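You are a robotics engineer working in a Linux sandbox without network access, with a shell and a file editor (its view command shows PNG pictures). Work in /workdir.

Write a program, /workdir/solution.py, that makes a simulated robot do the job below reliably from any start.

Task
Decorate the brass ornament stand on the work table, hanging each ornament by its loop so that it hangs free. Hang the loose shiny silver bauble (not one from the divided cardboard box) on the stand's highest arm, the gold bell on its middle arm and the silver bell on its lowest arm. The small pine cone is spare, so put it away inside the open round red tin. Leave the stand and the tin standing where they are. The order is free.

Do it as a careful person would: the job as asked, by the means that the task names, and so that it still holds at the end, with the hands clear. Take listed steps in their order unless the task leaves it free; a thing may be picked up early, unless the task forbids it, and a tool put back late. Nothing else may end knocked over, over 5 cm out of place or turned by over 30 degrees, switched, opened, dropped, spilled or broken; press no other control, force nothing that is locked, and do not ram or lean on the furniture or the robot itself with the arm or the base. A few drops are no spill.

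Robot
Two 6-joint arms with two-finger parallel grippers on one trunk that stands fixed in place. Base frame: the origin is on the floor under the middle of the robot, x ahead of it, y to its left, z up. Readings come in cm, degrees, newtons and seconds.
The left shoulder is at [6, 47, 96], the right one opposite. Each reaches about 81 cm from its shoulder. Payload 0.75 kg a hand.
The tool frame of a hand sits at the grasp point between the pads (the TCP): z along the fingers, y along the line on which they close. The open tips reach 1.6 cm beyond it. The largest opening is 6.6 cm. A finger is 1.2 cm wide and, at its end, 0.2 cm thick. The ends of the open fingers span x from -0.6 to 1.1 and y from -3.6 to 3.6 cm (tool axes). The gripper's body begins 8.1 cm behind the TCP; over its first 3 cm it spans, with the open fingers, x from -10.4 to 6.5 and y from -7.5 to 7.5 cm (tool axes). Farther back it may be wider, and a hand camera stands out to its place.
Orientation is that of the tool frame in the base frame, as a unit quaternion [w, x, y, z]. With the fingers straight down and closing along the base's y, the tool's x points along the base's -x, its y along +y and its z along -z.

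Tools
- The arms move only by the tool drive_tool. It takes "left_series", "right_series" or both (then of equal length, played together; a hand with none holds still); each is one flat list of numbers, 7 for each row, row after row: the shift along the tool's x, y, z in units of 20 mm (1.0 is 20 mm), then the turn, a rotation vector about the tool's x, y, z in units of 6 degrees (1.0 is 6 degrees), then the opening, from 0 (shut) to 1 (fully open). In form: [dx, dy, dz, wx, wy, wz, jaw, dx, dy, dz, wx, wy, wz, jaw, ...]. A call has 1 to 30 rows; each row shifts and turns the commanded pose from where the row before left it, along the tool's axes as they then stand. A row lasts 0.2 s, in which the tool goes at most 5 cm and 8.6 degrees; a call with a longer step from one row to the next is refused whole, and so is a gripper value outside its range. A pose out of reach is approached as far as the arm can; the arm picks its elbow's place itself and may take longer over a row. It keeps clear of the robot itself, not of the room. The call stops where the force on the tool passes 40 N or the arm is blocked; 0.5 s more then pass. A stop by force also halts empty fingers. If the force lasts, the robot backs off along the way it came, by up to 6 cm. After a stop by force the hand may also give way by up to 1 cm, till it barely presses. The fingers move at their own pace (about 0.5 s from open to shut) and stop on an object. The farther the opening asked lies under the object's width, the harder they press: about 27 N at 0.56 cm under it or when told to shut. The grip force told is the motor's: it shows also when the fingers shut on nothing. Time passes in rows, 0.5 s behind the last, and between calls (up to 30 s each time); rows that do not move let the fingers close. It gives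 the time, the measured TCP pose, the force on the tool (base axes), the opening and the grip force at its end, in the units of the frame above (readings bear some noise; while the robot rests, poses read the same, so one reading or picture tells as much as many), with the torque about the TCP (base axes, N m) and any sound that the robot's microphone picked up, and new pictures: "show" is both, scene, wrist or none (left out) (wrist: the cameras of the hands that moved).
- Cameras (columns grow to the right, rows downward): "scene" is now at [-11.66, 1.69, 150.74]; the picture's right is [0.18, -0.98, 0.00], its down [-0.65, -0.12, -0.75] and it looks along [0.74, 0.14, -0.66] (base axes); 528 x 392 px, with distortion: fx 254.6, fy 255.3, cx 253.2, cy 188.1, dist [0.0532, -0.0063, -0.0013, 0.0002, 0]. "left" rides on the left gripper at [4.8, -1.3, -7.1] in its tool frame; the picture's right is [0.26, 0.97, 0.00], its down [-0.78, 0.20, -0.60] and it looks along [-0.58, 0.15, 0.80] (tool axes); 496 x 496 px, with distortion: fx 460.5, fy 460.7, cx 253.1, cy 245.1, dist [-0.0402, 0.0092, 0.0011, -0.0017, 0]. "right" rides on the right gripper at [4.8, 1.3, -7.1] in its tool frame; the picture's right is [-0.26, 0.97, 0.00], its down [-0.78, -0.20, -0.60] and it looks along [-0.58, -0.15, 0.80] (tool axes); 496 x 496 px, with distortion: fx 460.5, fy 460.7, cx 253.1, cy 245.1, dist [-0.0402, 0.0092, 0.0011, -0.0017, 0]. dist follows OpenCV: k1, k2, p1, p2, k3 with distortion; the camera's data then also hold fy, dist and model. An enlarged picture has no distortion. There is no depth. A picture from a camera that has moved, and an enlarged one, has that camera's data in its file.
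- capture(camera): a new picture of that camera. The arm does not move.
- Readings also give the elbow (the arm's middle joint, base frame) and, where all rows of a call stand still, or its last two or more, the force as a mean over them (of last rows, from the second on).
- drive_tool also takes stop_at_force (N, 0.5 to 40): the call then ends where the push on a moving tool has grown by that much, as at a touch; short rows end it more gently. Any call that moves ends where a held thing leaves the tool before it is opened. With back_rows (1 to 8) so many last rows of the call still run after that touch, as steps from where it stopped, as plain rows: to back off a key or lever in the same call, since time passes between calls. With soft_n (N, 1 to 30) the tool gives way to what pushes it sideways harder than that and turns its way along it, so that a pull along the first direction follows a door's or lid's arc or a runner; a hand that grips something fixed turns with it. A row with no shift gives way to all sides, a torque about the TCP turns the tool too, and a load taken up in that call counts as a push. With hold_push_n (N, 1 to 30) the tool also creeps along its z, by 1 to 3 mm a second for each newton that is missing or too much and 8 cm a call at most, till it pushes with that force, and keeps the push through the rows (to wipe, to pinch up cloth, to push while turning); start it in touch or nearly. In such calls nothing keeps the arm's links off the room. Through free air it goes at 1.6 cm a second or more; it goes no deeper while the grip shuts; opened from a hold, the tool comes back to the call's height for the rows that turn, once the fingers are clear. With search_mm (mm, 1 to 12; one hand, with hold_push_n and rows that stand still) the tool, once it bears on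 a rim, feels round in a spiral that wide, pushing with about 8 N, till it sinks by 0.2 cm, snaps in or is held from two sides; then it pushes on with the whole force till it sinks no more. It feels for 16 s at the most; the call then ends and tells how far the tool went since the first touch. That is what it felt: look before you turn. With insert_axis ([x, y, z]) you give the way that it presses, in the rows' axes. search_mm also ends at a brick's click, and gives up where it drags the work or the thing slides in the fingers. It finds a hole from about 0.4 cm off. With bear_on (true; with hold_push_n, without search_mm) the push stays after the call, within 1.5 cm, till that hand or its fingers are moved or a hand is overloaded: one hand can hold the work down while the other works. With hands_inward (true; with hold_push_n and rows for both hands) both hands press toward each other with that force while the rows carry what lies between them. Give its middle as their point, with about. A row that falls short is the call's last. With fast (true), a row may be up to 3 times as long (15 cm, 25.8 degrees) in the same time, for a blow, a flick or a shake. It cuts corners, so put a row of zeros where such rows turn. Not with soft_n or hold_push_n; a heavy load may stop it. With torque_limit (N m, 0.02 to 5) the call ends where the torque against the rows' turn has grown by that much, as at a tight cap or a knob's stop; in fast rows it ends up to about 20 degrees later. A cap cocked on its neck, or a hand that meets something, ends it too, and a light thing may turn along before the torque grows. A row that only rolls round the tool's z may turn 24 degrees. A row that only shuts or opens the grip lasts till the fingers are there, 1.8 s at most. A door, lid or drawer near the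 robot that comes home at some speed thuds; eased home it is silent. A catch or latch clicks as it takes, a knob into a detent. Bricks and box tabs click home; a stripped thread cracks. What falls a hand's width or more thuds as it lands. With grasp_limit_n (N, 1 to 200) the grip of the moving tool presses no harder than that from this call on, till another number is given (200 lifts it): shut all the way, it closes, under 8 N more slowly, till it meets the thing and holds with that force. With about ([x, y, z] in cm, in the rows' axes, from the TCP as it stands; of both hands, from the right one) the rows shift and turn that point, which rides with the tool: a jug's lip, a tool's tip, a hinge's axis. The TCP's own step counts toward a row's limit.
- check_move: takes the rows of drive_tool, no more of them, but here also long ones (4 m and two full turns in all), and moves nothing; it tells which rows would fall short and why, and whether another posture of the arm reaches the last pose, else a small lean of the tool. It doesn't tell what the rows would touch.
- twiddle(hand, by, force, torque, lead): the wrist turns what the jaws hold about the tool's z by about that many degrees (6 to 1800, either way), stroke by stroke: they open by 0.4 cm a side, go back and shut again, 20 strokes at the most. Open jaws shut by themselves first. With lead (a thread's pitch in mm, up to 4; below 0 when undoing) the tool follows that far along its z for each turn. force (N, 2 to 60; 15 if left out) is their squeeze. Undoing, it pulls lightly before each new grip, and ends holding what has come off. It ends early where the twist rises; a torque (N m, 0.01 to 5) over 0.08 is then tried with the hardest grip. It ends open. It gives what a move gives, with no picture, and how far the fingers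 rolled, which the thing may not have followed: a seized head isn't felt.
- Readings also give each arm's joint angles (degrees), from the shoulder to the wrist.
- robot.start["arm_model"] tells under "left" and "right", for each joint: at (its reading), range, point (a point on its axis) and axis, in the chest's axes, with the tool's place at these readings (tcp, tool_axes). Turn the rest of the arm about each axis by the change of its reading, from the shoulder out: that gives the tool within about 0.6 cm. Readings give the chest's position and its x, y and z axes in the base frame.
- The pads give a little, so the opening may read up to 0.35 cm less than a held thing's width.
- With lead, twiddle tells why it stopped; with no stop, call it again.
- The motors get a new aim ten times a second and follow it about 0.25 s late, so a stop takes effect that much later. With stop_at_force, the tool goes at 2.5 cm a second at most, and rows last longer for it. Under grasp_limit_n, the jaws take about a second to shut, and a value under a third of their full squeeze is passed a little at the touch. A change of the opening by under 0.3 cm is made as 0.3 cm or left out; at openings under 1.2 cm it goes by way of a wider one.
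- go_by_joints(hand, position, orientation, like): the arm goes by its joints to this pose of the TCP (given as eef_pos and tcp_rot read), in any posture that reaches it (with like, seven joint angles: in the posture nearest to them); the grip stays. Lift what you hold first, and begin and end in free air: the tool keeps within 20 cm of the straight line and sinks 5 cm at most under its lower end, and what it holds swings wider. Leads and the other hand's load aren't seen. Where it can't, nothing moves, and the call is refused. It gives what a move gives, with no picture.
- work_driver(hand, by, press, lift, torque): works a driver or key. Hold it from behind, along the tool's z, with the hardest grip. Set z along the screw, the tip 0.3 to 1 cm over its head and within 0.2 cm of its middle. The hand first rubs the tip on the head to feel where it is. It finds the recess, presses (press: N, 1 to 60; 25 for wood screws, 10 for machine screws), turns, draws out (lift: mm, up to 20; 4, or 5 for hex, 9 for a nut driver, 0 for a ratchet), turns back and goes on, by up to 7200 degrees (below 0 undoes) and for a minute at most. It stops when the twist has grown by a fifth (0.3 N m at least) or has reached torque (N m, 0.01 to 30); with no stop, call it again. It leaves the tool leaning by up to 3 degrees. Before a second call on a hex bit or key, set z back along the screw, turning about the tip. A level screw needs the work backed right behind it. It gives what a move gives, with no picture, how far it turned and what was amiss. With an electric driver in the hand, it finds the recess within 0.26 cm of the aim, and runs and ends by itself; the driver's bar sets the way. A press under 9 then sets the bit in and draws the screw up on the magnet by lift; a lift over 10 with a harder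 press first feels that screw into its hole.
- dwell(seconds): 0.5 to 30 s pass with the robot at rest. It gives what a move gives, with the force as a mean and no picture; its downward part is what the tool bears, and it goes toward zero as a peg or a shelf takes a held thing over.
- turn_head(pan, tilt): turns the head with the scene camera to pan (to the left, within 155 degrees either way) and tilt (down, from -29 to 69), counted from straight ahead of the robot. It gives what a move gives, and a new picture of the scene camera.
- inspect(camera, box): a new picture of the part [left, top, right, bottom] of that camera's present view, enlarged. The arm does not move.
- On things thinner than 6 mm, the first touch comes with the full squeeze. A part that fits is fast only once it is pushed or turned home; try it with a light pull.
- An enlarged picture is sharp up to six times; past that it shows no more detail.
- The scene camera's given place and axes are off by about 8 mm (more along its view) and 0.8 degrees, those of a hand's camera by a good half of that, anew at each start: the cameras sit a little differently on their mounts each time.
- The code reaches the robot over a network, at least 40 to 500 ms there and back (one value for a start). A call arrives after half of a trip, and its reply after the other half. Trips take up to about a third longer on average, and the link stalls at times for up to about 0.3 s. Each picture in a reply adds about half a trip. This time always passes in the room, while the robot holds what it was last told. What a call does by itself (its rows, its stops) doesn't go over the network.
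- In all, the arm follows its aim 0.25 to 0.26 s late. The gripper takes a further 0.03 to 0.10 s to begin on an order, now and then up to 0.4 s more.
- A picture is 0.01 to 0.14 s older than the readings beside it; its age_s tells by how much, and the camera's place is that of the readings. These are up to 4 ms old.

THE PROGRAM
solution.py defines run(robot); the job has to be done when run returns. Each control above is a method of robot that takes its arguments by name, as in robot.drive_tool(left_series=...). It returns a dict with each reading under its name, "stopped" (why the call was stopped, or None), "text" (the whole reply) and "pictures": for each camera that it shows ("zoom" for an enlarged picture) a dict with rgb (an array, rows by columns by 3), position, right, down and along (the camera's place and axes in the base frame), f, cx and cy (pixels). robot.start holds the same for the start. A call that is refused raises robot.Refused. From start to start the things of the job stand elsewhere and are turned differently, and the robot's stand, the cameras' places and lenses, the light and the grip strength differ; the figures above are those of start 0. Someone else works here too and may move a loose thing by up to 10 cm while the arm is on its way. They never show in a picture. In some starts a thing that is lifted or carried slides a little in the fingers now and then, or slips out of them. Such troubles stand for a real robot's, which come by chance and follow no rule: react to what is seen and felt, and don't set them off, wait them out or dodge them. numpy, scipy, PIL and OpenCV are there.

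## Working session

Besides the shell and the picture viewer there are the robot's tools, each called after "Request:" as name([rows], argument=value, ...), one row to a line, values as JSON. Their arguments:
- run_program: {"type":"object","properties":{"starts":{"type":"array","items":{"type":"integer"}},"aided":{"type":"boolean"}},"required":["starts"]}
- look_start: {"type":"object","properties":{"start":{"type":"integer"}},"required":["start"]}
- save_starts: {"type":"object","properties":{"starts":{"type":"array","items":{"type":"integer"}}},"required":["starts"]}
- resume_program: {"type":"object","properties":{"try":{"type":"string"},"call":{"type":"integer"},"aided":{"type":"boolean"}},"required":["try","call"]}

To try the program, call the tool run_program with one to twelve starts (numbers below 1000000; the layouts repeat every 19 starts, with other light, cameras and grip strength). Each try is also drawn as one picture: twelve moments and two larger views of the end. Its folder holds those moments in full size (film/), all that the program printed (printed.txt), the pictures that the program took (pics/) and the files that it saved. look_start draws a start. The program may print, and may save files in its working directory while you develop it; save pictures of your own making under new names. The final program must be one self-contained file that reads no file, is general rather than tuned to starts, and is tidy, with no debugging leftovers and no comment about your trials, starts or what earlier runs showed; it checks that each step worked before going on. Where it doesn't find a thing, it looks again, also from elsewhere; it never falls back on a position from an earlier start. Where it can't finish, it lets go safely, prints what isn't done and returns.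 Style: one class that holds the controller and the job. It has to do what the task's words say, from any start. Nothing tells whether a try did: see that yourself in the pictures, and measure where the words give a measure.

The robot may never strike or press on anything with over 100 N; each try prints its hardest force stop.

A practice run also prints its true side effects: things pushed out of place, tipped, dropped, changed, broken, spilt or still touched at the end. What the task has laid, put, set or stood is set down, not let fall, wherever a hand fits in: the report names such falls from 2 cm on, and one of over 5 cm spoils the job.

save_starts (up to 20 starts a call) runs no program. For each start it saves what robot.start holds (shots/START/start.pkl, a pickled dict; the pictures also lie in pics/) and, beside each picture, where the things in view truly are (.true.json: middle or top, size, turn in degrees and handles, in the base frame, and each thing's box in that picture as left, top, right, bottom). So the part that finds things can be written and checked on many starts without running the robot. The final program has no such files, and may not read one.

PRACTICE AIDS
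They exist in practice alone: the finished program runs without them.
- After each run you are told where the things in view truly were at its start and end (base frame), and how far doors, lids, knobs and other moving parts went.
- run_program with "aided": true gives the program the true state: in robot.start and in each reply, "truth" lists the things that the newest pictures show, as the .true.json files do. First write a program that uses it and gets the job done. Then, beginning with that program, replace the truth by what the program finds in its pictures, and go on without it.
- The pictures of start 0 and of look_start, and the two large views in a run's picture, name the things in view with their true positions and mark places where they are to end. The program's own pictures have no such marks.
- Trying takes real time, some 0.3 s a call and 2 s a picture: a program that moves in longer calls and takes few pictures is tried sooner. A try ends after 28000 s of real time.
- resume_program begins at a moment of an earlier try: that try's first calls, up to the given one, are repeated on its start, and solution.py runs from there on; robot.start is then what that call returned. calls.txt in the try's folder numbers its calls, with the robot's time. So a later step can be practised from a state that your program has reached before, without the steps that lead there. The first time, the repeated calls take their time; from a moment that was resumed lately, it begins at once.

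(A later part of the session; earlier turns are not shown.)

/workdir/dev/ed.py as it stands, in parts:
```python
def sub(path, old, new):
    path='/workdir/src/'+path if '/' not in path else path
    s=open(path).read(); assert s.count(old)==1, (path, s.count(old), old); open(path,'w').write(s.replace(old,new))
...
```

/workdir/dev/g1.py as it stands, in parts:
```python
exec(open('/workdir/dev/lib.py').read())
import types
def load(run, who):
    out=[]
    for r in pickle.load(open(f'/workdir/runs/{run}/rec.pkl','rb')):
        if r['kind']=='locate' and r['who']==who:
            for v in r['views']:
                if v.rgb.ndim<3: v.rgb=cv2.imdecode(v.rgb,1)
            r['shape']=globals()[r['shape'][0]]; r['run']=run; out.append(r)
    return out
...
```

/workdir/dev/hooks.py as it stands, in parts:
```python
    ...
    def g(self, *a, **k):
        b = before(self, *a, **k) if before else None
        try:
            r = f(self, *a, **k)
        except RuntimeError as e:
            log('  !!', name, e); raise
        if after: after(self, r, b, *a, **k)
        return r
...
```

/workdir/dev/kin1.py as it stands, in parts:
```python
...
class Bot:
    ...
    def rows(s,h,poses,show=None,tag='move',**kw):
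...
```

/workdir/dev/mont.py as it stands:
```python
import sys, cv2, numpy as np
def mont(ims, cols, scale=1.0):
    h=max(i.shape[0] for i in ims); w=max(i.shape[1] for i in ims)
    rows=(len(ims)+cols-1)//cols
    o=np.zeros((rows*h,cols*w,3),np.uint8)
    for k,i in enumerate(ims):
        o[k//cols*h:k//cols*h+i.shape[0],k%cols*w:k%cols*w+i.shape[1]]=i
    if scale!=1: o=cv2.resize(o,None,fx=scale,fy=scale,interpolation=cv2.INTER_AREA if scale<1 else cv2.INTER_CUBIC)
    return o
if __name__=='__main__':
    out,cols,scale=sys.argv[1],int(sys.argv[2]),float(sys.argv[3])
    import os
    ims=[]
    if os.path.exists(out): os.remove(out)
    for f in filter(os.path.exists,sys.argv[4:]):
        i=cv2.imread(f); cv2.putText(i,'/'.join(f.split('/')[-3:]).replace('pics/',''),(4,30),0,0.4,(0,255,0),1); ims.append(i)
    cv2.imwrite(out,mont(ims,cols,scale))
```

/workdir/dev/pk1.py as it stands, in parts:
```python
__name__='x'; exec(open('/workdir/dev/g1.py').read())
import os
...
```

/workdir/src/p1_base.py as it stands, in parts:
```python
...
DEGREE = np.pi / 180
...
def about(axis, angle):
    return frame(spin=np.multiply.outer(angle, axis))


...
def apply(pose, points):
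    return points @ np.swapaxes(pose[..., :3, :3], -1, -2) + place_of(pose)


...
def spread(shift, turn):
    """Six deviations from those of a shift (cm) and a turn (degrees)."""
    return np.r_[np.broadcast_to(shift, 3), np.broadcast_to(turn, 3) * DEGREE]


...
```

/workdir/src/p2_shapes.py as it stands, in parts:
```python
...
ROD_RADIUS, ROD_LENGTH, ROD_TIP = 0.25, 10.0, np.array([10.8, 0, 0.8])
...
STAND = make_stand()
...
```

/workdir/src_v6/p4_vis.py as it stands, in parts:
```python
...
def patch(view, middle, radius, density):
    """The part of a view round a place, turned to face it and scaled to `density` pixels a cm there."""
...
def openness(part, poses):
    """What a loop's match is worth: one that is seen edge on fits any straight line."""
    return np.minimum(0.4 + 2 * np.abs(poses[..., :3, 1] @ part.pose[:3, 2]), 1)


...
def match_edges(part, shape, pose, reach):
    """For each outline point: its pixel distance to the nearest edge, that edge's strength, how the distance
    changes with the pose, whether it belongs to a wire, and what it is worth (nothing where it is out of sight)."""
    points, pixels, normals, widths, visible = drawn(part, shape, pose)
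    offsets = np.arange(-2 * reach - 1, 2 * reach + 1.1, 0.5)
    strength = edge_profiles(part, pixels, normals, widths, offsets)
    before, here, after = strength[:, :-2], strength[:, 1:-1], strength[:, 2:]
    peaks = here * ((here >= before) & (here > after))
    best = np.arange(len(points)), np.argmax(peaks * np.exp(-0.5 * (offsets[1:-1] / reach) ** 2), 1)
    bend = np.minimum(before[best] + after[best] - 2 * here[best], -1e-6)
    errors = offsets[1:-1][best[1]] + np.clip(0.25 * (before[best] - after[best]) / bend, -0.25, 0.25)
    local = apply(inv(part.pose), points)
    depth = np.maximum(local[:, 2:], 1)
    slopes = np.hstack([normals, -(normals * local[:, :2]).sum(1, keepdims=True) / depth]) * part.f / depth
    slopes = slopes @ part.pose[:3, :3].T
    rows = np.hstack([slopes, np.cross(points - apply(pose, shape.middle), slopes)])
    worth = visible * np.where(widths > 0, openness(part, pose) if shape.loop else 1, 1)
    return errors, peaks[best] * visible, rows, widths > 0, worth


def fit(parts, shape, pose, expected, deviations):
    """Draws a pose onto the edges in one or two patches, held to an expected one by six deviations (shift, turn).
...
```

```bash
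cd /workdir && grep -n "handle\|!!\|STOPPED\|surveyed\|plan \|jaw\|put_back\|grip \|hang \|let_go" runs/021_start177/log.txt | grep -v "!! \(travel\|glide\|follow\|pick_up\|hang\)" | cut -c1-175 | head -90
```

```text
58: 108.8 c34 surveyed [('tin', 'seen'), ('gold bell', 'seen'), ('silver bauble', 'seen'), ('pine cone', 'seen'), ('silver bell', 'seen')]
59: 108.8 c34 handle gold bell
60: 108.8 c34 plan gold bell left True cost 4.8 | pick head 15 pitch 36 yz -0.00 xz -0.81 | goal head -12 pitch 38 yz 0.00 xz -0.79 tilt 0 yaw 20 hold [-0.2 -0.4  3.1] q [ 52.
63: 122.1 c37 plan gold bell left True cost 4.7 | pick head 15 pitch 36 yz 0.00 xz -0.81 | goal head -12 pitch 38 yz 0.00 xz -0.79 tilt 0 yaw 20 hold [-0.2 -0.4  3.1] q [ 52. 
72: 141.0 c44   jaw left 0 -> 3.42 12.8
74: 143.7 c45 hang left gold bell
80: 150.6 c48   locate 35 measure_grip BELL share 0.74 wire 0.74 seen 0.78 n 1 d [-0.1  0.2 -0.1  2.8  0.9  1.2]
81: 150.6 c48   grip True change [ 0.06  0.07  0.03 -2.51  1.45  1.33] loop in arm [13.37 -0.01  0.19]
86: 157.0 c51   locate 37 measure_grip BELL share 0.69 wire 0.72 seen 0.67 n 1 d [ 0.2 -0.2 -0.1  2.7  6.2  1.1]
87: 157.0 c51   grip True change [-0.22 -0.18  0.55 -1.75  6.58  0.23] loop in arm [7.24 0.28 0.26]
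89: 160.1 c52 let_go left gold bell
90: 162.1 c53   jaw left 6.6 -> 6.58 0.0
162: 263.5 c79 surveyed [('tin', 'seen'), ('gold bell', 'placed'), ('silver bauble', 'seen'), ('pine cone', 'seen'), ('silver bell', 'seen')]
163: 263.5 c79 handle silver bauble
164: 263.5 c79 plan silver bauble left True cost 21.0 | pick head -1 pitch 49 yz 0.02 xz 0.66 | goal head -22 pitch -13 yz -0.94 xz 0.26 tilt 32 yaw -40 hold [ 0.5  0.2 -0.6] 
167: 301.2 c82 plan silver bauble left True cost 20.5 | pick head 7 pitch 48 yz 0.06 xz 0.67 | goal head -23 pitch -5 yz -0.91 xz 0.41 tilt 45 yaw -40 hold [-0.1 -0.4  0.2] q 
176: 321.1 c89   jaw left 0 -> 5.51 12.5
178: 323.7 c90 hang left silver bauble
184: 335.1 c95   locate 92 measure_grip BAUBLE share 0.74 wire 0.79 seen 0.74 n 2 d [-0.3 -0.2  0.   0.6 -0.5 -2.5]
185: 335.1 c95   grip True change [ 0.47  0.17 -0.2  -0.88  2.47  0.5 ] loop in arm [13.78  0.03  0.62]
190: 342.8 c99   locate 94 measure_grip BAUBLE share 0.72 wire 0.69 seen 0.72 n 2 d [ 0.1  0.1 -0.   0.6 -0.4 -0.2]
191: 342.8 c99   grip True change [-0.09 -0.03  0.07  0.03  0.25  0.7 ] loop in arm [7.69 0.12 0.43]
193: 347.1 c100 let_go left silver bauble
194: 349.1 c101   jaw left 6.6 -> 6.61 0.0
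291: 462.7 c127 surveyed [('tin', 'seen'), ('gold bell', 'seen'), ('silver bauble', 'placed'), ('pine cone', 'seen'), ('silver bell', 'seen')]
292: 462.7 c127 handle pine cone
293: 462.7 c127 plan pine cone right True cost 7.4 | pick head 95 pitch 79 yz 0.00 xz -0.18 | goal head 87 pitch 80 yz 0.00 xz -0.17 tilt 0  hold [ 0.1 -0.1  3.4] q [ 45.  20.
296: 498.8 c129 plan pine cone right True cost 7.4 | pick head 97 pitch 79 yz 0.01 xz -0.19 | goal head 87 pitch 80 yz 0.00 xz -0.17 tilt 0  hold [ 0.1 -0.1  3.4] q [ 46.  20.
303: 513.5 c135   jaw right 0 -> 4.64 13.2
315: 530.5 c144 let_go right pine cone
316: 533.4 c145   jaw right 5.85 -> 5.86 0.1
319: 545.0 c148   jaw right 6.6 -> 6.61 0.0
383: 637.0 c170 surveyed [('tin', 'seen'), ('gold bell', 'seen'), ('silver bauble', 'placed'), ('pine cone', 'done'), ('silver bell', 'seen')]
384: 637.0 c170 handle silver bell
385: 637.0 c170 plan silver bell right True cost 12.6 | pick head 26 pitch 44 yz -0.02 xz -0.72 | goal head 96 pitch 46 yz 0.00 xz -0.69 tilt 0 yaw -10 hold [-0.1 -0.4  3. ] q
388: 672.9 c172 plan silver bell right True cost 12.6 | pick head 26 pitch 44 yz -0.02 xz -0.71 | goal head 96 pitch 46 yz 0.00 xz -0.69 tilt 0 yaw -10 hold [-0.1 -0.4  3. ] q
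400: 702.5 c183   jaw right 0 -> 3.71 12.1
402: 706.0 c184 hang right silver bell
408: 720.6 c189   locate 225 measure_grip BELL share 0.61 wire 0.68 seen 0.59 n 2 d [ 0.8 -0.   0.3 -4.  -3.4  2.7]
409: 720.6 c189   grip True change [-0.14 -0.7  -0.14 -1.11  4.14 -3.98] loop in arm [13.72  0.65  0.88]
416: 731.0 c195   locate 227 measure_grip BELL share 0.65 wire 0.80 seen 0.53 n 2 d [ 0.3 -0.3 -0.2  3.3  1.4  0.1]
417: 731.0 c195   grip True change [ 0.52 -0.01 -0.24  1.12 -3.39  0.37] loop in arm [14.03  0.06 -0.11]
422: 738.7 c198   locate 229 measure_grip BELL share 0.61 wire 0.57 seen 0.77 n 1 d [-0.1 -0.1  0.1  0.7  0.6 -0. ]
423: 738.7 c198   grip True change [-0.06  0.12 -0.13  0.15 -0.89  0.28] loop in arm [ 7.77 -0.16  0.18]
425: 741.7 c199 let_go right silver bell
426: 744.6 c200   jaw right 6.6 -> 6.61 0.1
455: 819.1 c217 surveyed [('tin', 'seen'), ('gold bell', 'seen'), ('silver bell', 'seen')]
456: 819.1 c217 handle silver bell
457: 819.1 c217 plan silver bell right True cost 14.9 | pick head 86 pitch 23 yz 0.18 xz -0.90 | goal head 50 pitch 22 yz 0.13 xz -0.92 tilt 14 yaw 0 hold [-0.4 -0.1  3.7] q [
460: 828.2 c220 plan silver bell right True cost 15.8 | pick head 87 pitch 21 yz 0.23 xz -0.90 | goal head 50 pitch 22 yz 0.13 xz -0.92 tilt 14 yaw 0 hold [-0.4 -0.1  3.7] q [
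465: 845.0 c223   jaw right 5.2 -> 5.1 0.1
470: 853.2 c228   jaw right 0 -> 3.68 12.9
472: 855.8 c229 hang right silver bell
478: 860.3 c233   locate 250 measure_grip BELL share 0.52 wire 0.68 seen 0.50 n 2 d [ 0.5  0.5  0.2  1.8 -1.   2. ]
479: 860.3 c233   grip True change [-0.37 -0.08  0.54 -2.26 -1.69 -0.35] loop in arm [13.55  0.63  1.22]
483: 863.3 c236   locate 252 measure_grip BELL share 0.59 wire 0.62 seen 0.49 n 2 d [ 0.1  0.1  0.1  1.1 -1.   1.4]
484: 863.3 c236   grip True change [-0.09  0.04  0.02 -1.5  -1.27 -0.63] loop in arm [13.54 -0.13  0.27]
488: 868.5 c238   locate 254 measure_grip BELL share 0.57 wire 0.54 seen 0.90 n 1 d [-0.1 -1.1 -0.1 -0.4  2.4 -6.9]
489: 868.5 c238   grip True change [ 0.35 -0.75 -0.7   5.94  1.09  4.18] loop in arm [ 8.53 -0.84  0.07]
491: 871.5 c239 let_go right silver bell
492: 874.4 c240   jaw right 6.6 -> 6.58 0.1
521: 951.1 c257 surveyed [('tin', 'seen'), ('gold bell', 'seen'), ('silver bell', 'seen')]
522: 951.1 c257 handle silver bell
523: 951.1 c257 plan silver bell right True cost 15.1 | pick head 90 pitch 43 yz -0.20 xz 0.70 | goal head 90 pitch 60 yz 0.21 xz 0.46 tilt 14 yaw -29 hold [0.  0.  2.7] q [ 2
526: 957.6 c259 plan silver bell right True cost 14.4 | pick head 102 pitch 47 yz -0.18 xz 0.65 | goal head 88 pitch 57 yz 0.16 xz 0.51 tilt 10 yaw -10 hold [-0.  -0.   2.7] q
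536: 986.2 c268   jaw right 0 -> 3.54 13.0
538: 988.9 c269 hang right silver bell
544:1000.4 c273   locate 275 measure_grip BELL share 0.50 wire 0.37 seen 0.78 n 1 d [ 0.8 -0.5 -0.2  0.3  1.7 -1.2]
545:1000.4 c273   locate 276 measure_grip BELL share 0.51 wire 0.36 seen 0.77 n 1 d [ 0.8 -0.6 -0.2 -0.1  1.8 -1.7]
546:1000.4 c273   locate 277 measure_grip BELL share 0.46 wire 0.41 seen 0.65 n 1 d [ -1.3  -0.6  -1.8   5.  -14.1  28.1]
547:1000.4 c273   grip True change [ -1.2   -2.47   1.04   2.52   5.08 -31.26] loop in arm [13.66 -2.32 -1.66]
549:1000.4 c273   !! handle its place is out of reach with this grip
551:1010.6 c275   jaw right 0 -> 3.39 12.4
552:1010.6 c275 put_back right silver bell
556:1023.8 c278 let_go right silver bell
557:1026.2 c279   jaw right 6.6 -> 6.61 0.0
640:1170.8 c303 surveyed [('tin', 'seen'), ('gold bell', 'seen'), ('silver bell', 'seen')]
641:1170.8 c303 handle silver bell
642:1170.8 c303 plan silver bell right True cost 16.8 | pick head 93 pitch 23 yz 0.18 xz -0.90 | goal head 101 pitch 21 yz -0.10 xz -0.93 tilt 14 yaw -10 hold [-0.2 -0.4  3.7]
645:1209.0 c306 plan silver bell right True cost 17.1 | pick head 52 pitch 33 yz 0.32 xz -0.77 | goal head 50 pitch 22 yz 0.13 xz -0.92 tilt 14 yaw 0 hold [-0.4 -0.1  3.7] q [
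650:1229.5 c310   jaw right 5.2 -> 5.22 0.1
660:1244.0 c320   jaw right 0 -> 3.39 11.9
662:1247.3 c321 hang right silver bell
668:1251.0 c324   locate 345 measure_grip BELL share 0.59 wire 0.43 seen 0.76 n 1 d [ 0.  -1.8 -0.3  1.8  3.6  0.1]
669:1251.0 c324   grip True change [ 0.52 -1.51 -1.06 -1.28  1.23  3.66] loop in arm [15.21 -0.84 -0.18]
671:1251.0 c324   !! handle its place is out of reach with this grip
673:1260.1 c326   jaw right 0 -> 3.36 11.7
674:1260.1 c326 put_back right silver bell
678:1269.5 c328 let_go right silver bell
679:1272.4 c329   jaw right 5.2 -> 5.19 0.1
```

View /workdir/runs/021_start177/film.png

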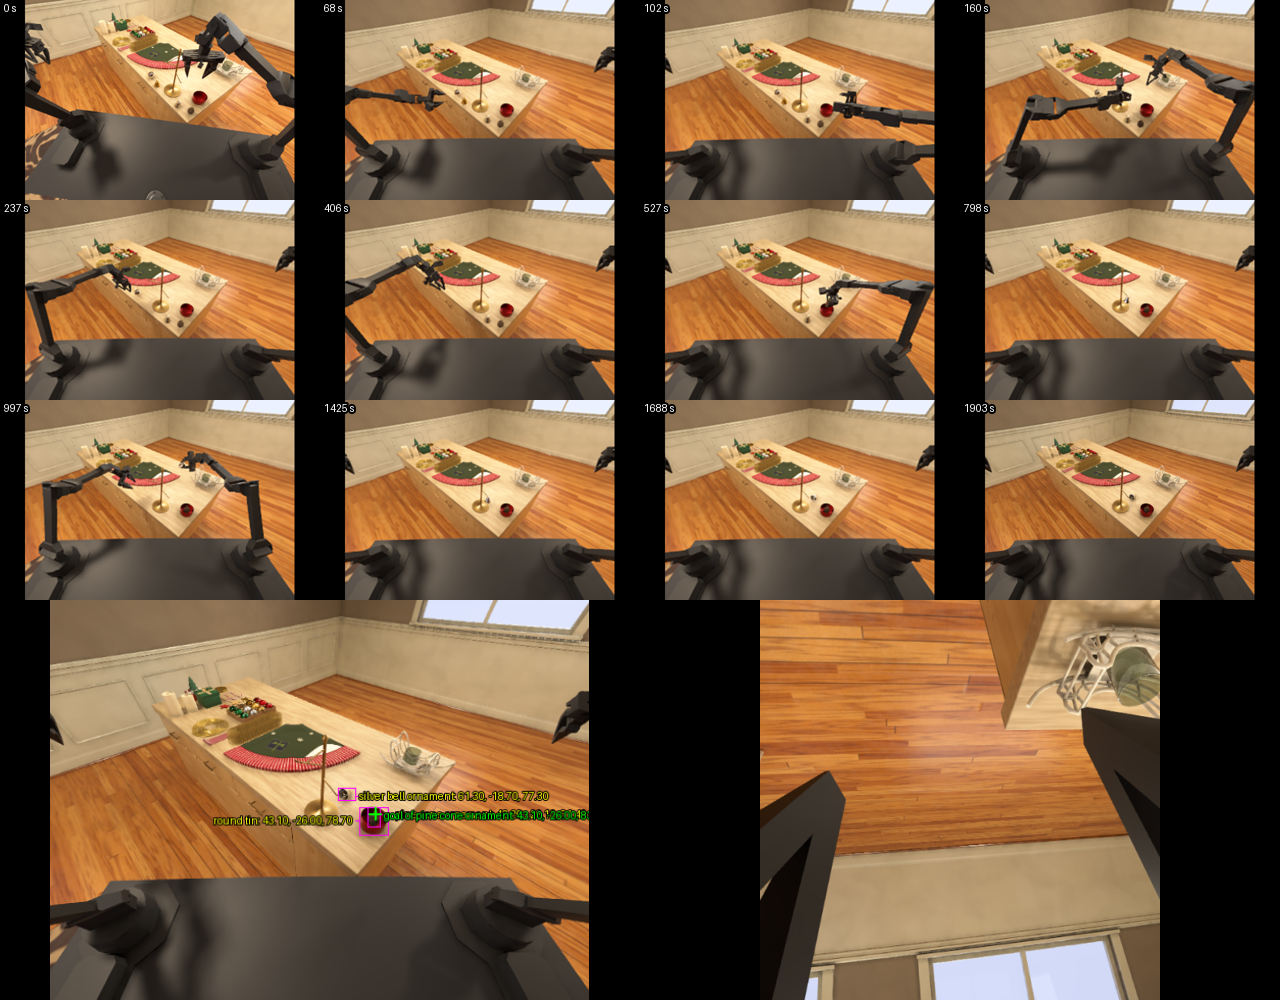

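```bash
cd /workdir && sed -n '1,58p' runs/021_start177/log.txt | grep -v "follow" | sed 's/offs \(\[[^]]*\]\).*stand/\1 stand/' | cut -c1-170; cd runs/021_start177; ls o00[1-3]* o0[12]*stand*; python3 ../../dev/mont.py ../../v/a.jpg 4 1 o001_0*.jpg o003_0*.jpg $(ls o0[0-2]*learn_from_stand*.jpg | head -6)
```

```text
   5.1 c7   locate 1 search STAND share 0.73 wire 0.79 seen 1.00 n 1 scene spots 101 at [49.95 -5.09 76.01] axis [-0.    0.01  1.  ] tint [-0.05  0.15  0.02]
   5.1 c7   locate 2 track_stand STAND share 0.69 wire 0.79 seen 1.00 n 1 d [ 0.1 -0.  -0.1 -0.   0.1 -0. ]
   5.1 c7   locate 3 track_stand STAND share 0.73 wire 0.53 seen 1.00 n 1 d [  1.5  -0.1  -1.    0.5   1.2 109.3]
   5.1 c7   learn scene True offs  mount [ 0.02 -0.16 -0.2   0.58 -0.29  0.31] stand [  52.01   -4.7    75.74 -115.03]
   5.1 c7   locate 4 search TIN share 0.74 wire 0.00 seen 1.00 n 1 scene spots 101 at [ 44.87 -25.68  75.88] axis [-0. -0.  1.] tint [-1.46  0.65 -0.51]
   5.1 c7   locate 5 search BELL share 0.76 wire 0.82 seen 1.00 n 1 scene spots 101 at [56.29  9.52 75.67] axis [-0.02 -0.    1.  ] tint [-0.77  0.57  0.11]
   5.1 c7   locate 6 search BAUBLE share 0.69 wire 0.72 seen 1.00 n 1 scene spots 101 at [66.21 16.6  78.71] axis [ 0.65  0.65 -0.39] tint [-0.21 -0.07 -0.05]
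   5.1 c7   locate 7 search BELL share 0.79 wire 0.74 seen 1.00 n 1 scene spots 101 at [37.23 -9.74 75.71] axis [-0.03  0.    1.  ] tint [-0.33  0.06 -0.01]
   5.1 c7   locate 8 search CONE share 0.79 wire 0.68 seen 1.00 n 1 scene spots 101 at [ 32.3  -18.75  75.8 ] axis [-0. -0.  1.] tint [-0.74 -0.01 -0.04]
   5.1 c7 calibrate left
  41.0 c9   locate 9 learn_from_fingers share 0.93 wire 0.00 seen 0.98 n 1 d [-0.3 -0.6 -0.5  0.2  0.1 -0.4]
  41.0 c9   learn left True [-0. -0. -0.  0. -0. -0.] stand [  52.01   -4.7    75.74 -115.03]
  41.0 c9   locate 10 learn_from_stand STAND share 0.54 wire 0.46 seen 0.93 n 1 d [-2.3  1.2 -0.7  0.9  0.  -1.1]
  41.0 c9   learn left True [-0.22  0.38 -0.45  0.44 -1.23  1.28] stand [  51.1    -3.67   75.56 -114.5 ]
  46.3 c11   locate 11 learn_from_fingers share 0.94 wire 0.00 seen 0.98 n 1 d [ 0.  -0.  -0.   0.   0.3  0.1]
  46.3 c11   learn left True [-0.21  0.39 -0.45  0.42 -1.18  1.3 ] stand [  51.09   -3.65   75.56 -114.49]
  46.3 c11   locate 12 learn_from_stand STAND share 0.63 wire 0.34 seen 0.90 n 1 d [-0.1 -1.3  1.1 -2.2 -1.1 -1.9]
  46.3 c11   learn left True [-0.92  0.85 -0.46  1.67 -0.77 -0.65] stand [  51.16   -4.06   75.44 -115.14]
  51.9 c13   locate 13 learn_from_fingers share 0.93 wire 0.00 seen 0.99 n 1 d [ 0.  -0.  -0.  -0.4 -0.5  0.7]
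  51.9 c13   learn left True [-0.98  0.87 -0.48  1.63 -0.76 -0.76] stand [  51.19   -4.08   75.45 -115.22]
  51.9 c13   locate 14 learn_from_stand STAND share 0.63 wire 0.50 seen 0.67 n 1 d [ 0.3 -0.8  0.7 -0.7  0.2 -6.8]
  51.9 c13   learn left False [-0.98  0.87 -0.48  1.63 -0.76 -0.76] stand [  51.19   -4.08   75.45 -115.22]
  51.9 c17   locate 15 learn_from_stand STAND share 0.73 wire 0.53 seen 1.00 n 1 d [ 0.1 -0.  -0.2  0.  -0.1 -2.4]
  51.9 c17   learn scene True offs  mount [-0.11  0.57 -0.82  0.46 -0.45  0.19] stand [  50.95   -4.32   75.47 -116.08]
  70.5 c21   locate 16 learn_from_fingers share 0.94 wire 0.00 seen 0.99 n 1 d [ 0.  -0.  -0.  -0.6 -0.2  0.7]
  70.5 c21   learn left True [-0.78  0.89 -0.52  1.62 -0.74 -0.86] stand [  50.97   -4.33   75.48 -116.12]
  70.5 c21   locate 17 learn_from_stand STAND share 0.57 wire 0.33 seen 0.68 n 1 d [ 0.4 -1.5  0.1 -1.2  0.4 -1. ]
  70.5 c21   learn left True [-1.16  0.77 -0.39  1.76 -1.17 -1.79] stand [  51.24   -4.86   75.46 -116.56]
  82.8 c23 calibrate right
  87.1 c25   locate 18 learn_from_fingers share 0.94 wire 0.00 seen 0.96 n 1 d [ 0.3 -0.3  0.3  0.3 -0.3  0.7]
  87.1 c25   learn right True [ 0.  0.  0.  0. -0.  0.] stand [  51.24   -4.86   75.46 -116.56]
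  87.1 c25   locate 19 learn_from_stand STAND share 0.70 wire 0.43 seen 0.95 n 1 d [-0.7 -0.8 -0.7 -2.8  0.7  2.8]
  87.1 c25   learn right True [ 0.16  0.2   1.01  2.01 -3.32  0.05] stand [  51.78   -4.4    75.54 -115.95]
  94.4 c27   locate 20 learn_from_fingers share 0.92 wire 0.00 seen 0.96 n 1 d [ 0.  -0.   0.  -0.3 -0.1  0.2]
  94.4 c27   learn right True [ 0.16  0.2   1.01  2.05 -3.29 -0.05] stand [  51.77   -4.4    75.54 -115.96]
  94.4 c27   locate 21 learn_from_stand STAND share 0.70 wire 0.49 seen 0.76 n 1 d [-0.1  0.5  0.1  0.5 -0.7  3.2]
  94.4 c27   learn right True [-0.28  0.57  0.62  2.03 -2.84 -0.2 ] stand [  51.88   -4.37   75.47 -115.45]
 101.8 c29   locate 22 learn_from_fingers share 0.93 wire 0.00 seen 0.96 n 1 d [ 0.   0.  -0.  -0.2  0.1  0.1]
 101.8 c29   learn right True [-0.29  0.58  0.63  2.04 -2.84 -0.27] stand [  51.88   -4.38   75.47 -115.45]
 101.8 c29   locate 23 learn_from_stand STAND share 0.58 wire 0.38 seen 0.63 n 1 d [-3.2  1.8 -0.6  1.9  1.8 -0.1]
 101.8 c29   learn right True [-1.64  0.78 -0.59  2.6  -0.16 -2.17] stand [  51.35   -4.81   75.7  -115.33]
 108.8 c34   locate 24 learn_from_stand STAND share 0.74 wire 0.55 seen 1.00 n 1 d [ 0.  -0.  -0.1 -0.  -0.  -1.7]
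 108.8 c34   learn scene True offs  mount [ 0.91  0.15 -0.78  0.47 -0.78 -0.15] stand [  51.36   -4.82   75.7  -116.53]
 108.8 c34   locate 25 confirm TIN share 0.75 wire 0.00 seen 1.00 n 1 at [ 44.45 -25.88  75.92] axis [-0.   -0.01  1.  ]
 108.8 c34   locate 26 confirm BELL share 0.77 wire 0.78 seen 1.00 n 1 at [55.68  9.52 75.58] axis [-0.03 -0.01  1.  ]
 108.8 c34   locate 27 confirm BAUBLE share 0.69 wire 0.71 seen 1.00 n 1 at [65.31 16.66 78.69] axis [ 0.64  0.66 -0.39]
 108.8 c34   locate 28 confirm CONE share 0.78 wire 0.69 seen 1.00 n 1 at [ 31.83 -19.13  75.76] axis [ 0.   -0.01  1.  ]
 108.8 c34   locate 29 confirm BELL share 0.81 wire 0.72 seen 1.00 n 1 at [ 36.6  -10.04  75.79] axis [-0.04  0.01  1.  ]
 108.8 c34 surveyed [('tin', 'seen'), ('gold bell', 'seen'), ('silver bauble', 'seen'), ('pine cone', 'seen'), ('silver bell', 'seen')]
o001_0_search.jpg
o002_0_track_stand.jpg
o003_0_track_stand.jpg
o010_0_learn_from_stand.jpg
o012_0_learn_from_stand.jpg
o014_0_learn_from_stand.jpg
o015_0_learn_from_stand.jpg
o017_0_learn_from_stand.jpg
o019_0_learn_from_stand.jpg
o021_0_learn_from_stand.jpg
o023_0_learn_from_stand.jpg
o024_0_learn_from_stand.jpg
```

View /workdir/v/a.jpg

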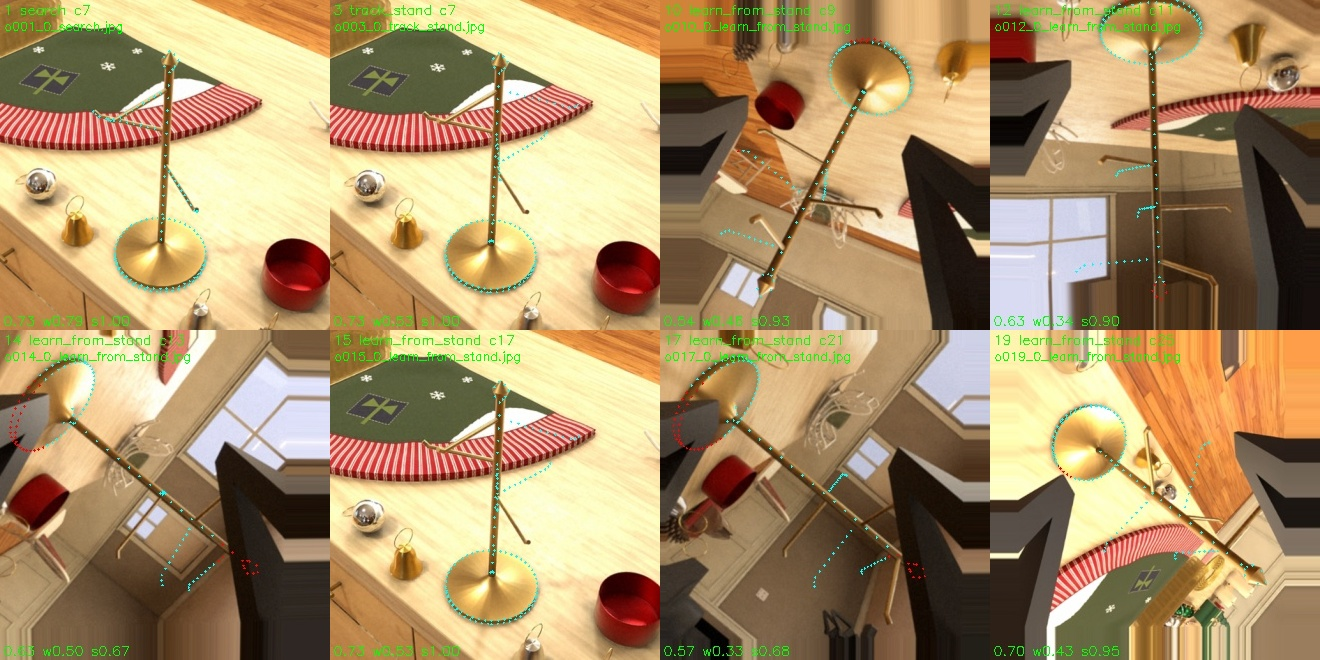

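```bash
cd /workdir && cp -r src src_v7 && cat > v/e5.py <<'EOF'
import sys; sys.path.insert(0,'/workdir/dev')
from ed import sub
sub('src/p4_vis.py', '''    worth = visible * np.where(widths > 0, openness(part, pose) if shape.loop else 1, 1)
    return errors, peaks[best] * visible, rows, widths > 0, worth
''', '''    wire = (widths > 0) & (widths * depth[:, 0] / part.f < 1.2 * ROD_RADIUS)
    worth = visible * np.where(wire, openness(part, pose) if shape.loop else 1, 1)
    return errors, peaks[best] * visible, rows, wire, worth
''')
sub('src/p4_vis.py', '''    changes with the pose, whether it belongs to a wire, and what it is worth (nothing where it is out of sight)."""''',
'''    changes with the pose, whether it is on a wire (a loop or an arm), and its worth (nothing if out of sight)."""''')
EOF
python3 v/e5.py; cat > dev/st1.py <<'EOF'
__name__='x'; exec(open('/workdir/dev/g1.py').read())
import os
runs=sorted(d for d in os.listdir('runs') if d[:3] in sys.argv[1].split(',') and d!='021_start177')
R=np.random.default_rng(0); rows=[]
for run in runs:
    if not os.path.exists(f'runs/{run}/rec.pkl'): continue
    for r in load(run,'learn_from_stand'):
        v=r['views']; P=r['pose']; dev=spread(1.5,4)
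        def at(P):
            return fit([patch(v[0],apply(P,STAND.middle),STAND.size+1.5,STAND.density)],STAND,P,P,dev)
        f=at(P); g=at(P@about(Z,R.uniform(20,340)*DEGREE))
        rows.append((run,r['n'],v[0].camera,f.share,f.wire_share,f.seen,g.share,g.wire_share))
pickle.dump(rows,open(f'v/st_{sys.argv[1]}.pkl','wb'))
for cam in ('scene','hand'):
    a=np.array([r[3:] for r in rows if (r[2]=='scene')==(cam=='scene')])
    print(cam,len(a),'right share',np.percentile(a[:,0],[0,1,5,50]),'arms',np.percentile(a[:,1],[0,1,5,50]),'| wrong share',np.percentile(a[:,3],[50,95,100]),'arms',np.percentile(a[:,4],[50,90,95,99,100]))
print([(r[0],r[1],r[2],round(r[3],2),round(r[4],2),round(r[5],2)) for r in rows if r[4]<0.52])
EOF
(OMP_NUM_THREADS=1 timeout 550 python3 dev/st1.py 018,020 > v/m1.txt 2>&1 &) ; OMP_NUM_THREADS=1 timeout 550 python3 dev/st1.py 019,021; sleep 10; cat v/m1.txt
```

```text
scene 163 right share [0.78 0.78 0.8  0.84] arms [0.69 0.69 0.72 0.77] | wrong share [0.73 0.76 0.79] arms [0.33 0.43 0.47 0.5  0.52]
hand 417 right share [0.57 0.66 0.72 0.81] arms [0.   0.08 0.63 0.78] | wrong share [0.64 0.79 0.88] arms [0.3  0.46 0.51 0.55 0.69]
[('021_start174', 49, 'right', np.float64(0.65), np.float64(0.51), np.float64(0.44)), ('021_start176', 43, 'right', np.float64(0.86), np.float64(0.0), np.float64(0.61)), ('021_start176', 47, 'right', np.float64(0.85), np.float64(0.0), np.float64(0.54)), ('021_start176', 51, 'left', np.float64(0.57), np.float64(0.0), np.float64(0.23)), ('021_start176', 55, 'right', np.float64(0.59), np.float64(0.0), np.float64(0.25)), ('021_start176', 59, 'left', np.float64(0.88), np.float64(0.0), np.float64(0.61))]
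scene 151 right share [0.77 0.78 0.79 0.84] arms [0.69 0.69 0.69 0.76] | wrong share [0.72 0.76 0.8 ] arms [0.33 0.44 0.48 0.56 0.59]
hand 432 right share [0.63 0.7  0.73 0.82] arms [0.   0.   0.61 0.78] | wrong share [0.65 0.79 0.89] arms [0.3  0.47 0.5  0.6  0.69]
[('018_start139', 32, 'right', np.float64(0.87), np.float64(0.0), np.float64(0.6)), ('018_start139', 35, 'left', np.float64(0.88), np.float64(0.0), np.float64(0.2)), ('018_start139', 38, 'right', np.float64(0.68), np.float64(0.0), np.float64(0.27)), ('018_start139', 69, 'right', np.float64(0.87), np.float64(0.0), np.float64(0.6)), ('018_start139', 72, 'left', np.float64(0.89), np.float64(0.0), np.float64(0.2)), ('018_start139', 75, 'right', np.float64(0.63), np.float64(0.0), np.float64(0.27))]
```

```bash
cd /workdir && grep -n "search\|surveyed" runs/021_start177/log.txt | grep -v NONE | sed -n '7,30p' | cut -c1-200; echo; grep -n "handle\|!!\|surveyed\|plan \|search.*share" runs/021_start175/log.txt | grep -v "!! \(travel\|glide\|follow\|pick_up\|hang\)" | sed -n '7,80p' | cut -c1-165
```

```text
58: 108.8 c34 surveyed [('tin', 'seen'), ('gold bell', 'seen'), ('silver bauble', 'seen'), ('pine cone', 'seen'), ('silver bell', 'seen')]
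162: 263.5 c79 surveyed [('tin', 'seen'), ('gold bell', 'placed'), ('silver bauble', 'seen'), ('pine cone', 'seen'), ('silver bell', 'seen')]
284: 462.7 c127   locate 162 search BELL share 0.52 wire 0.54 seen 0.60 n 1 left spots 101 at [ 51.15 -44.86  78.82] axis [ 0.78 -0.56 -0.28] tint [-0.03  0.41  0.04]
291: 462.7 c127 surveyed [('tin', 'seen'), ('gold bell', 'seen'), ('silver bauble', 'placed'), ('pine cone', 'seen'), ('silver bell', 'seen')]
383: 637.0 c170 surveyed [('tin', 'seen'), ('gold bell', 'seen'), ('silver bauble', 'placed'), ('pine cone', 'done'), ('silver bell', 'seen')]
453: 811.0 c216   locate 244 search BELL share 0.70 wire 0.77 seen 1.00 n 1 right spots 101 at [ 55.78 -10.43  76.16] axis [ 0.15 -0.21  0.97] tint [-0.36  0.07 -0.06]
455: 819.1 c217 surveyed [('tin', 'seen'), ('gold bell', 'seen'), ('silver bell', 'seen')]
519: 942.2 c256   locate 269 search BELL share 0.69 wire 0.51 seen 1.00 n 1 right spots 101 at [56.48 -9.59 76.2 ] axis [ 0.16 -0.2   0.97] tint [-0.31  0.08 -0.08]
521: 951.1 c257 surveyed [('tin', 'seen'), ('gold bell', 'seen'), ('silver bell', 'seen')]
574:1063.8 c287   locate 289 search BELL share 0.52 wire 0.68 seen 0.51 n 1 left spots 101 at [ 50.75 -44.31  79.08] axis [ 0.68 -0.63 -0.38] tint [-0.05  0.4   0.04]
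639:1170.8 c303   locate 338 search BELL share 0.52 wire 0.68 seen 0.51 n 1 left spots 101 at [ 50.77 -44.32  79.08] axis [ 0.68 -0.63 -0.39] tint [-0.05  0.4   0.04]
640:1170.8 c303 surveyed [('tin', 'seen'), ('gold bell', 'seen'), ('silver bell', 'seen')]
696:1318.1 c339 surveyed [('tin', 'seen'), ('gold bell', 'seen'), ('silver bell', 'seen')]
738:1405.8 c362   locate 372 search BELL share 0.63 wire 0.67 seen 0.85 n 1 left spots 101 at [ 56.42 -12.66  76.07] axis [ 0.11 -0.16  0.98] tint [-0.23 -0.14 -0.04]
808:1515.2 c378 surveyed [('tin', 'seen'), ('gold bell', None), ('silver bell', 'seen')]
908:1701.2 c444   locate 458 search BELL share 0.70 wire 0.64 seen 1.00 n 1 right spots 101 at [ 58.23 -16.6   77.56] axis [ 0.87 -0.48 -0.1 ] tint [-0.07 -0.04 -0.09]
910:1715.2 c445 surveyed [('tin', 'seen'), ('silver bell', 'seen')]
1012:1871.8 c493 surveyed [('tin', 'seen'), ('silver bell', 'placed')]
1016:1871.8 c497 surveyed [('tin', 'seen'), ('pine cone', 'done')]

51: 102.5 c28 surveyed [('tin', 'seen'), ('gold bell', 'seen'), ('silver bauble', 'seen'), ('pine cone', 'seen'), ('silver bell', 'seen')]
52: 102.5 c28 handle gold bell
53: 102.5 c28 plan gold bell left True cost 12.9 | pick head -62 pitch 34 yz 0.02 xz -0.83 | goal head -48 pitch 30 yz -0.16 xz -0.85 tilt 10 yaw 10 hold [ 0.4 -0.1 
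56: 118.7 c31 plan gold bell left True cost 12.4 | pick head -61 pitch 34 yz -0.00 xz -0.83 | goal head -48 pitch 30 yz -0.16 xz -0.85 tilt 10 yaw 10 hold [ 0.4 -0.1
64: 137.3 c36   !! handle the gold bell has moved
75: 155.3 c44 surveyed [('tin', 'seen'), ('gold bell', 'seen'), ('silver bauble', 'seen'), ('pine cone', 'seen'), ('silver bell', 'seen')]
76: 155.3 c44 handle gold bell
77: 155.3 c44 plan gold bell left True cost 14.9 | pick head -62 pitch 46 yz -0.01 xz 0.69 | goal head -58 pitch 36 yz 0.32 xz 0.74 tilt 20 yaw 9 hold [ 0.7 -0.1  3.
80: 168.6 c46 plan gold bell left True cost 15.2 | pick head -62 pitch 46 yz -0.03 xz 0.70 | goal head -58 pitch 36 yz 0.32 xz 0.74 tilt 20 yaw 9 hold [ 0.7 -0.1  3.
120: 242.1 c76 surveyed [('tin', 'seen'), ('gold bell', 'done'), ('silver bauble', 'seen'), ('pine cone', 'seen'), ('silver bell', 'seen')]
121: 242.1 c76 handle silver bauble
122: 242.1 c76 plan silver bauble left True cost 13.0 | pick head -17 pitch 52 yz 0.24 xz 0.57 | goal head -83 pitch -29 yz -0.82 xz 0.30 tilt 10 yaw 10 hold [ 0.5  
125: 255.8 c79 plan silver bauble left True cost 12.7 | pick head -1 pitch 50 yz 0.22 xz 0.61 | goal head -79 pitch -31 yz -0.69 xz 0.51 tilt 14 yaw 10 hold [ 0.4  0
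162: 333.5 c107 surveyed [('tin', 'seen'), ('silver bauble', 'done'), ('pine cone', 'seen'), ('silver bell', 'seen')]
163: 333.5 c107 handle pine cone
164: 333.5 c107 plan pine cone right True cost 7.3 | pick head 110 pitch 79 yz -0.00 xz -0.19 | goal head 81 pitch 80 yz 0.00 xz -0.17 tilt 0  hold [ 0.1 -0.1  3.4] 
167: 346.0 c109 plan pine cone right True cost 7.2 | pick head 99 pitch 79 yz -0.01 xz -0.18 | goal head 81 pitch 80 yz 0.00 xz -0.17 tilt 0  hold [ 0.1 -0.1  3.4] q
179: 366.8 c116   !! handle the right arm stopped: stopped in row 9 (right hand): the held thing left the tool; the commanded pose is now the measured one
188: 378.7 c124   locate 68 search CONE share 0.71 wire 0.80 seen 1.00 n 1 scene spots 101 at [ 38.82 -10.07  78.61] axis [-0.    0.98 -0.2 ] tint [-0.95 -0.05 -0.05
189: 378.7 c124 surveyed [('tin', 'seen'), ('pine cone', 'seen'), ('silver bell', 'seen')]
190: 378.7 c124 handle pine cone
191: 378.7 c124 plan pine cone NONE [ 38.82 -10.07  78.61] [-0.    0.98 -0.2 ]
195: 400.4 c127 plan pine cone NONE [ 38.93 -10.    78.56] [-0.01  0.98 -0.19]
196: 400.4 c127   !! handle no grasp leads to its place
202: 400.4 c131 surveyed [('tin', 'seen'), ('pine cone', 'seen'), ('silver bell', 'seen')]
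203: 400.4 c131 handle pine cone
204: 400.4 c131 plan pine cone NONE [ 38.83 -10.01  78.69] [ 0.01  0.97 -0.23]
208: 419.9 c134 plan pine cone NONE [ 38.93 -10.01  78.45] [-0.01  0.98 -0.18]
209: 419.9 c134   !! handle no grasp leads to its place
215: 419.9 c138 surveyed [('tin', 'seen'), ('pine cone', 'seen'), ('silver bell', 'seen')]
216: 419.9 c138 handle silver bell
217: 419.9 c138 plan silver bell right True cost 13.4 | pick head 25 pitch 44 yz -0.02 xz -0.72 | goal head 5 pitch 46 yz 0.00 xz -0.69 tilt 0 yaw -40 hold [0.4 0.3 
220: 434.8 c141 plan silver bell right True cost 13.4 | pick head 23 pitch 45 yz -0.02 xz -0.70 | goal head 5 pitch 46 yz 0.00 xz -0.69 tilt 0 yaw -40 hold [0.4 0.3 
238: 466.7 c152   !! handle the right arm stopped: stopped in row 7 (right hand): the held thing left the tool; the commanded pose is now the measured one
250: 487.1 c162   locate 88 search BELL share 0.66 wire 0.64 seen 1.00 n 1 scene spots 101 at [50.19 -1.65 77.07] axis [0.05 0.2  0.98] tint [-0.45 -0.09 -0.03]
251: 487.1 c162 surveyed [('tin', 'seen'), ('pine cone', 'seen'), ('silver bell', 'seen')]
252: 487.1 c162 handle silver bell
253: 487.1 c162 plan silver bell right True cost 11.6 | pick head 83 pitch 34 yz 0.02 xz -0.83 | goal head 11 pitch 22 yz 0.00 xz -0.93 tilt 0 yaw 10 hold [-0.1 -0.4
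260: 538.1 c169 plan silver bell right False cost 53.8 | pick head 58 pitch 54 yz -0.11 xz 0.58 | goal head 58 pitch 54 yz -0.11 xz 0.58 tilt 100 yaw -10 hold [0.3 0
266: 559.2 c174   !! handle the silver bell is not where it was
276: 569.6 c181   locate 99 search BELL share 0.63 wire 0.49 seen 1.00 n 1 scene spots 101 at [50.28 -1.66 77.07] axis [0.02 0.19 0.98] tint [-0.45 -0.09 -0.03]
277: 569.6 c181 surveyed [('tin', 'seen'), ('pine cone', 'seen'), ('silver bell', 'seen')]
278: 569.6 c181 handle silver bell
279: 569.6 c181 plan silver bell right True cost 12.1 | pick head 76 pitch 33 yz -0.02 xz -0.84 | goal head 9 pitch 22 yz 0.00 xz -0.93 tilt 0 yaw 20 hold [-0.2 -0.4
282: 609.6 c184 plan silver bell right False cost 37.9 | pick head 15 pitch 45 yz -0.22 xz 0.67 | goal head 15 pitch 45 yz -0.22 xz 0.67 tilt 83 yaw 3 hold [0.4 0.1 
305: 658.3 c203 surveyed [('tin', 'seen'), ('pine cone', 'seen'), ('silver bell', 'seen')]
306: 658.3 c203 handle pine cone
307: 658.3 c203 plan pine cone right False cost 11.9 | pick head -42 pitch 83 yz 0.09 xz -0.08 | goal head 6 pitch 83 yz 0.09 xz -0.08 tilt 104  hold [ 0.3 -0.5  2.4
310: 674.9 c205 plan pine cone right False cost 11.2 | pick head 11 pitch 86 yz 0.07 xz 0.01 | goal head 35 pitch 86 yz 0.07 xz 0.01 tilt 99  hold [ 0.3 -0.5  2.4] q
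335: 724.4 c225 surveyed [('tin', 'seen'), ('pine cone', 'seen'), ('silver bell', 'seen')]
336: 724.4 c225 handle pine cone
337: 724.4 c225 plan pine cone right False cost 9.9 | pick head -56 pitch 54 yz -0.08 xz 0.58 | goal head 72 pitch 30 yz 0.00 xz -0.87 tilt 0  hold [ 0.2 -0.3  3.3] 
340: 742.0 c227 plan pine cone right False cost 11.0 | pick head -58 pitch 50 yz -0.09 xz 0.64 | goal head 72 pitch 30 yz 0.00 xz -0.87 tilt 0  hold [ 0.2 -0.3  3.3]
365: 802.1 c249 surveyed [('tin', 'seen'), ('pine cone', 'seen'), ('silver bell', 'seen')]
366: 802.1 c249 handle pine cone
367: 802.1 c249 plan pine cone right True cost 7.4 | pick head 84 pitch 80 yz -0.00 xz -0.18 | goal head 72 pitch 80 yz 0.00 xz -0.17 tilt 0  hold [-0.1  0.1  3.4] q
370: 815.1 c251 plan pine cone right True cost 7.4 | pick head 83 pitch 80 yz 0.00 xz -0.18 | goal head 72 pitch 80 yz 0.00 xz -0.17 tilt 0  hold [-0.1  0.1  3.4] q 
398: 864.5 c274 surveyed [('tin', 'seen'), ('pine cone', 'done'), ('silver bell', 'seen')]
399: 864.5 c274 handle silver bell
400: 864.5 c274 plan silver bell right True cost 22.0 | pick head -11 pitch 57 yz -0.11 xz 0.53 | goal head -1 pitch -5 yz -0.35 xz 0.93 tilt 43 yaw 9 hold [0.2 0.3 
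403: 876.5 c277 plan silver bell right False cost 27.1 | pick head -6 pitch 55 yz -0.14 xz 0.56 | goal head -54 pitch 55 yz -0.14 xz 0.56 tilt 105 yaw -53 hold [0.1 
416: 897.9 c285   !! handle the right arm stopped: stopped in row 6 (right hand): the held thing left the tool; the commanded pose is now the measured one
425: 915.1 c294   locate 137 search BELL share 0.63 wire 0.70 seen 1.00 n 1 scene spots 101 at [45.22 -1.76 78.75] axis [ 0.9  -0.36 -0.24] tint [-0.64 -0.08 -0.02]
426: 915.1 c294 surveyed [('tin', 'seen'), ('silver bell', 'seen')]
427: 915.1 c294 handle silver bell
428: 915.1 c294 plan silver bell right False cost 35.4 | pick head -7 pitch 58 yz -0.07 xz 0.52 | goal head -31 pitch 58 yz -0.07 xz 0.52 tilt 104 yaw -49 hold [0.1 
431: 939.8 c297 plan silver bell right False cost 34.6 | pick head -2 pitch 65 yz -0.06 xz 0.43 | goal head -26 pitch 65 yz -0.06 xz 0.43 tilt 104 yaw -49 hold [0.2 
455: 990.5 c318 surveyed [('tin', 'seen'), ('silver bell', 'seen')]
456: 990.5 c318 handle silver bell
457: 990.5 c318 plan silver bell right True cost 13.8 | pick head 35 pitch 83 yz 0.12 xz -0.03 | goal head 15 pitch -10 yz -0.01 xz -0.98 tilt 10 yaw -10 hold [-0.1 
460:1001.2 c320 plan silver bell right True cost 12.4 | pick head 67 pitch 84 yz 0.11 xz 0.03 | goal head 15 pitch -14 yz 0.00 xz -0.97 tilt 0 yaw -10 hold [-0.1  0.
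497:1073.6 c347 surveyed [('tin', 'seen'), ('silver bell', 'done')]
509:1089.1 c354 surveyed [('tin', 'seen'), ('gold bell', 'done'), ('silver bauble', 'done'), ('pine cone', 'done'), ('silver bell', 'done')]
```

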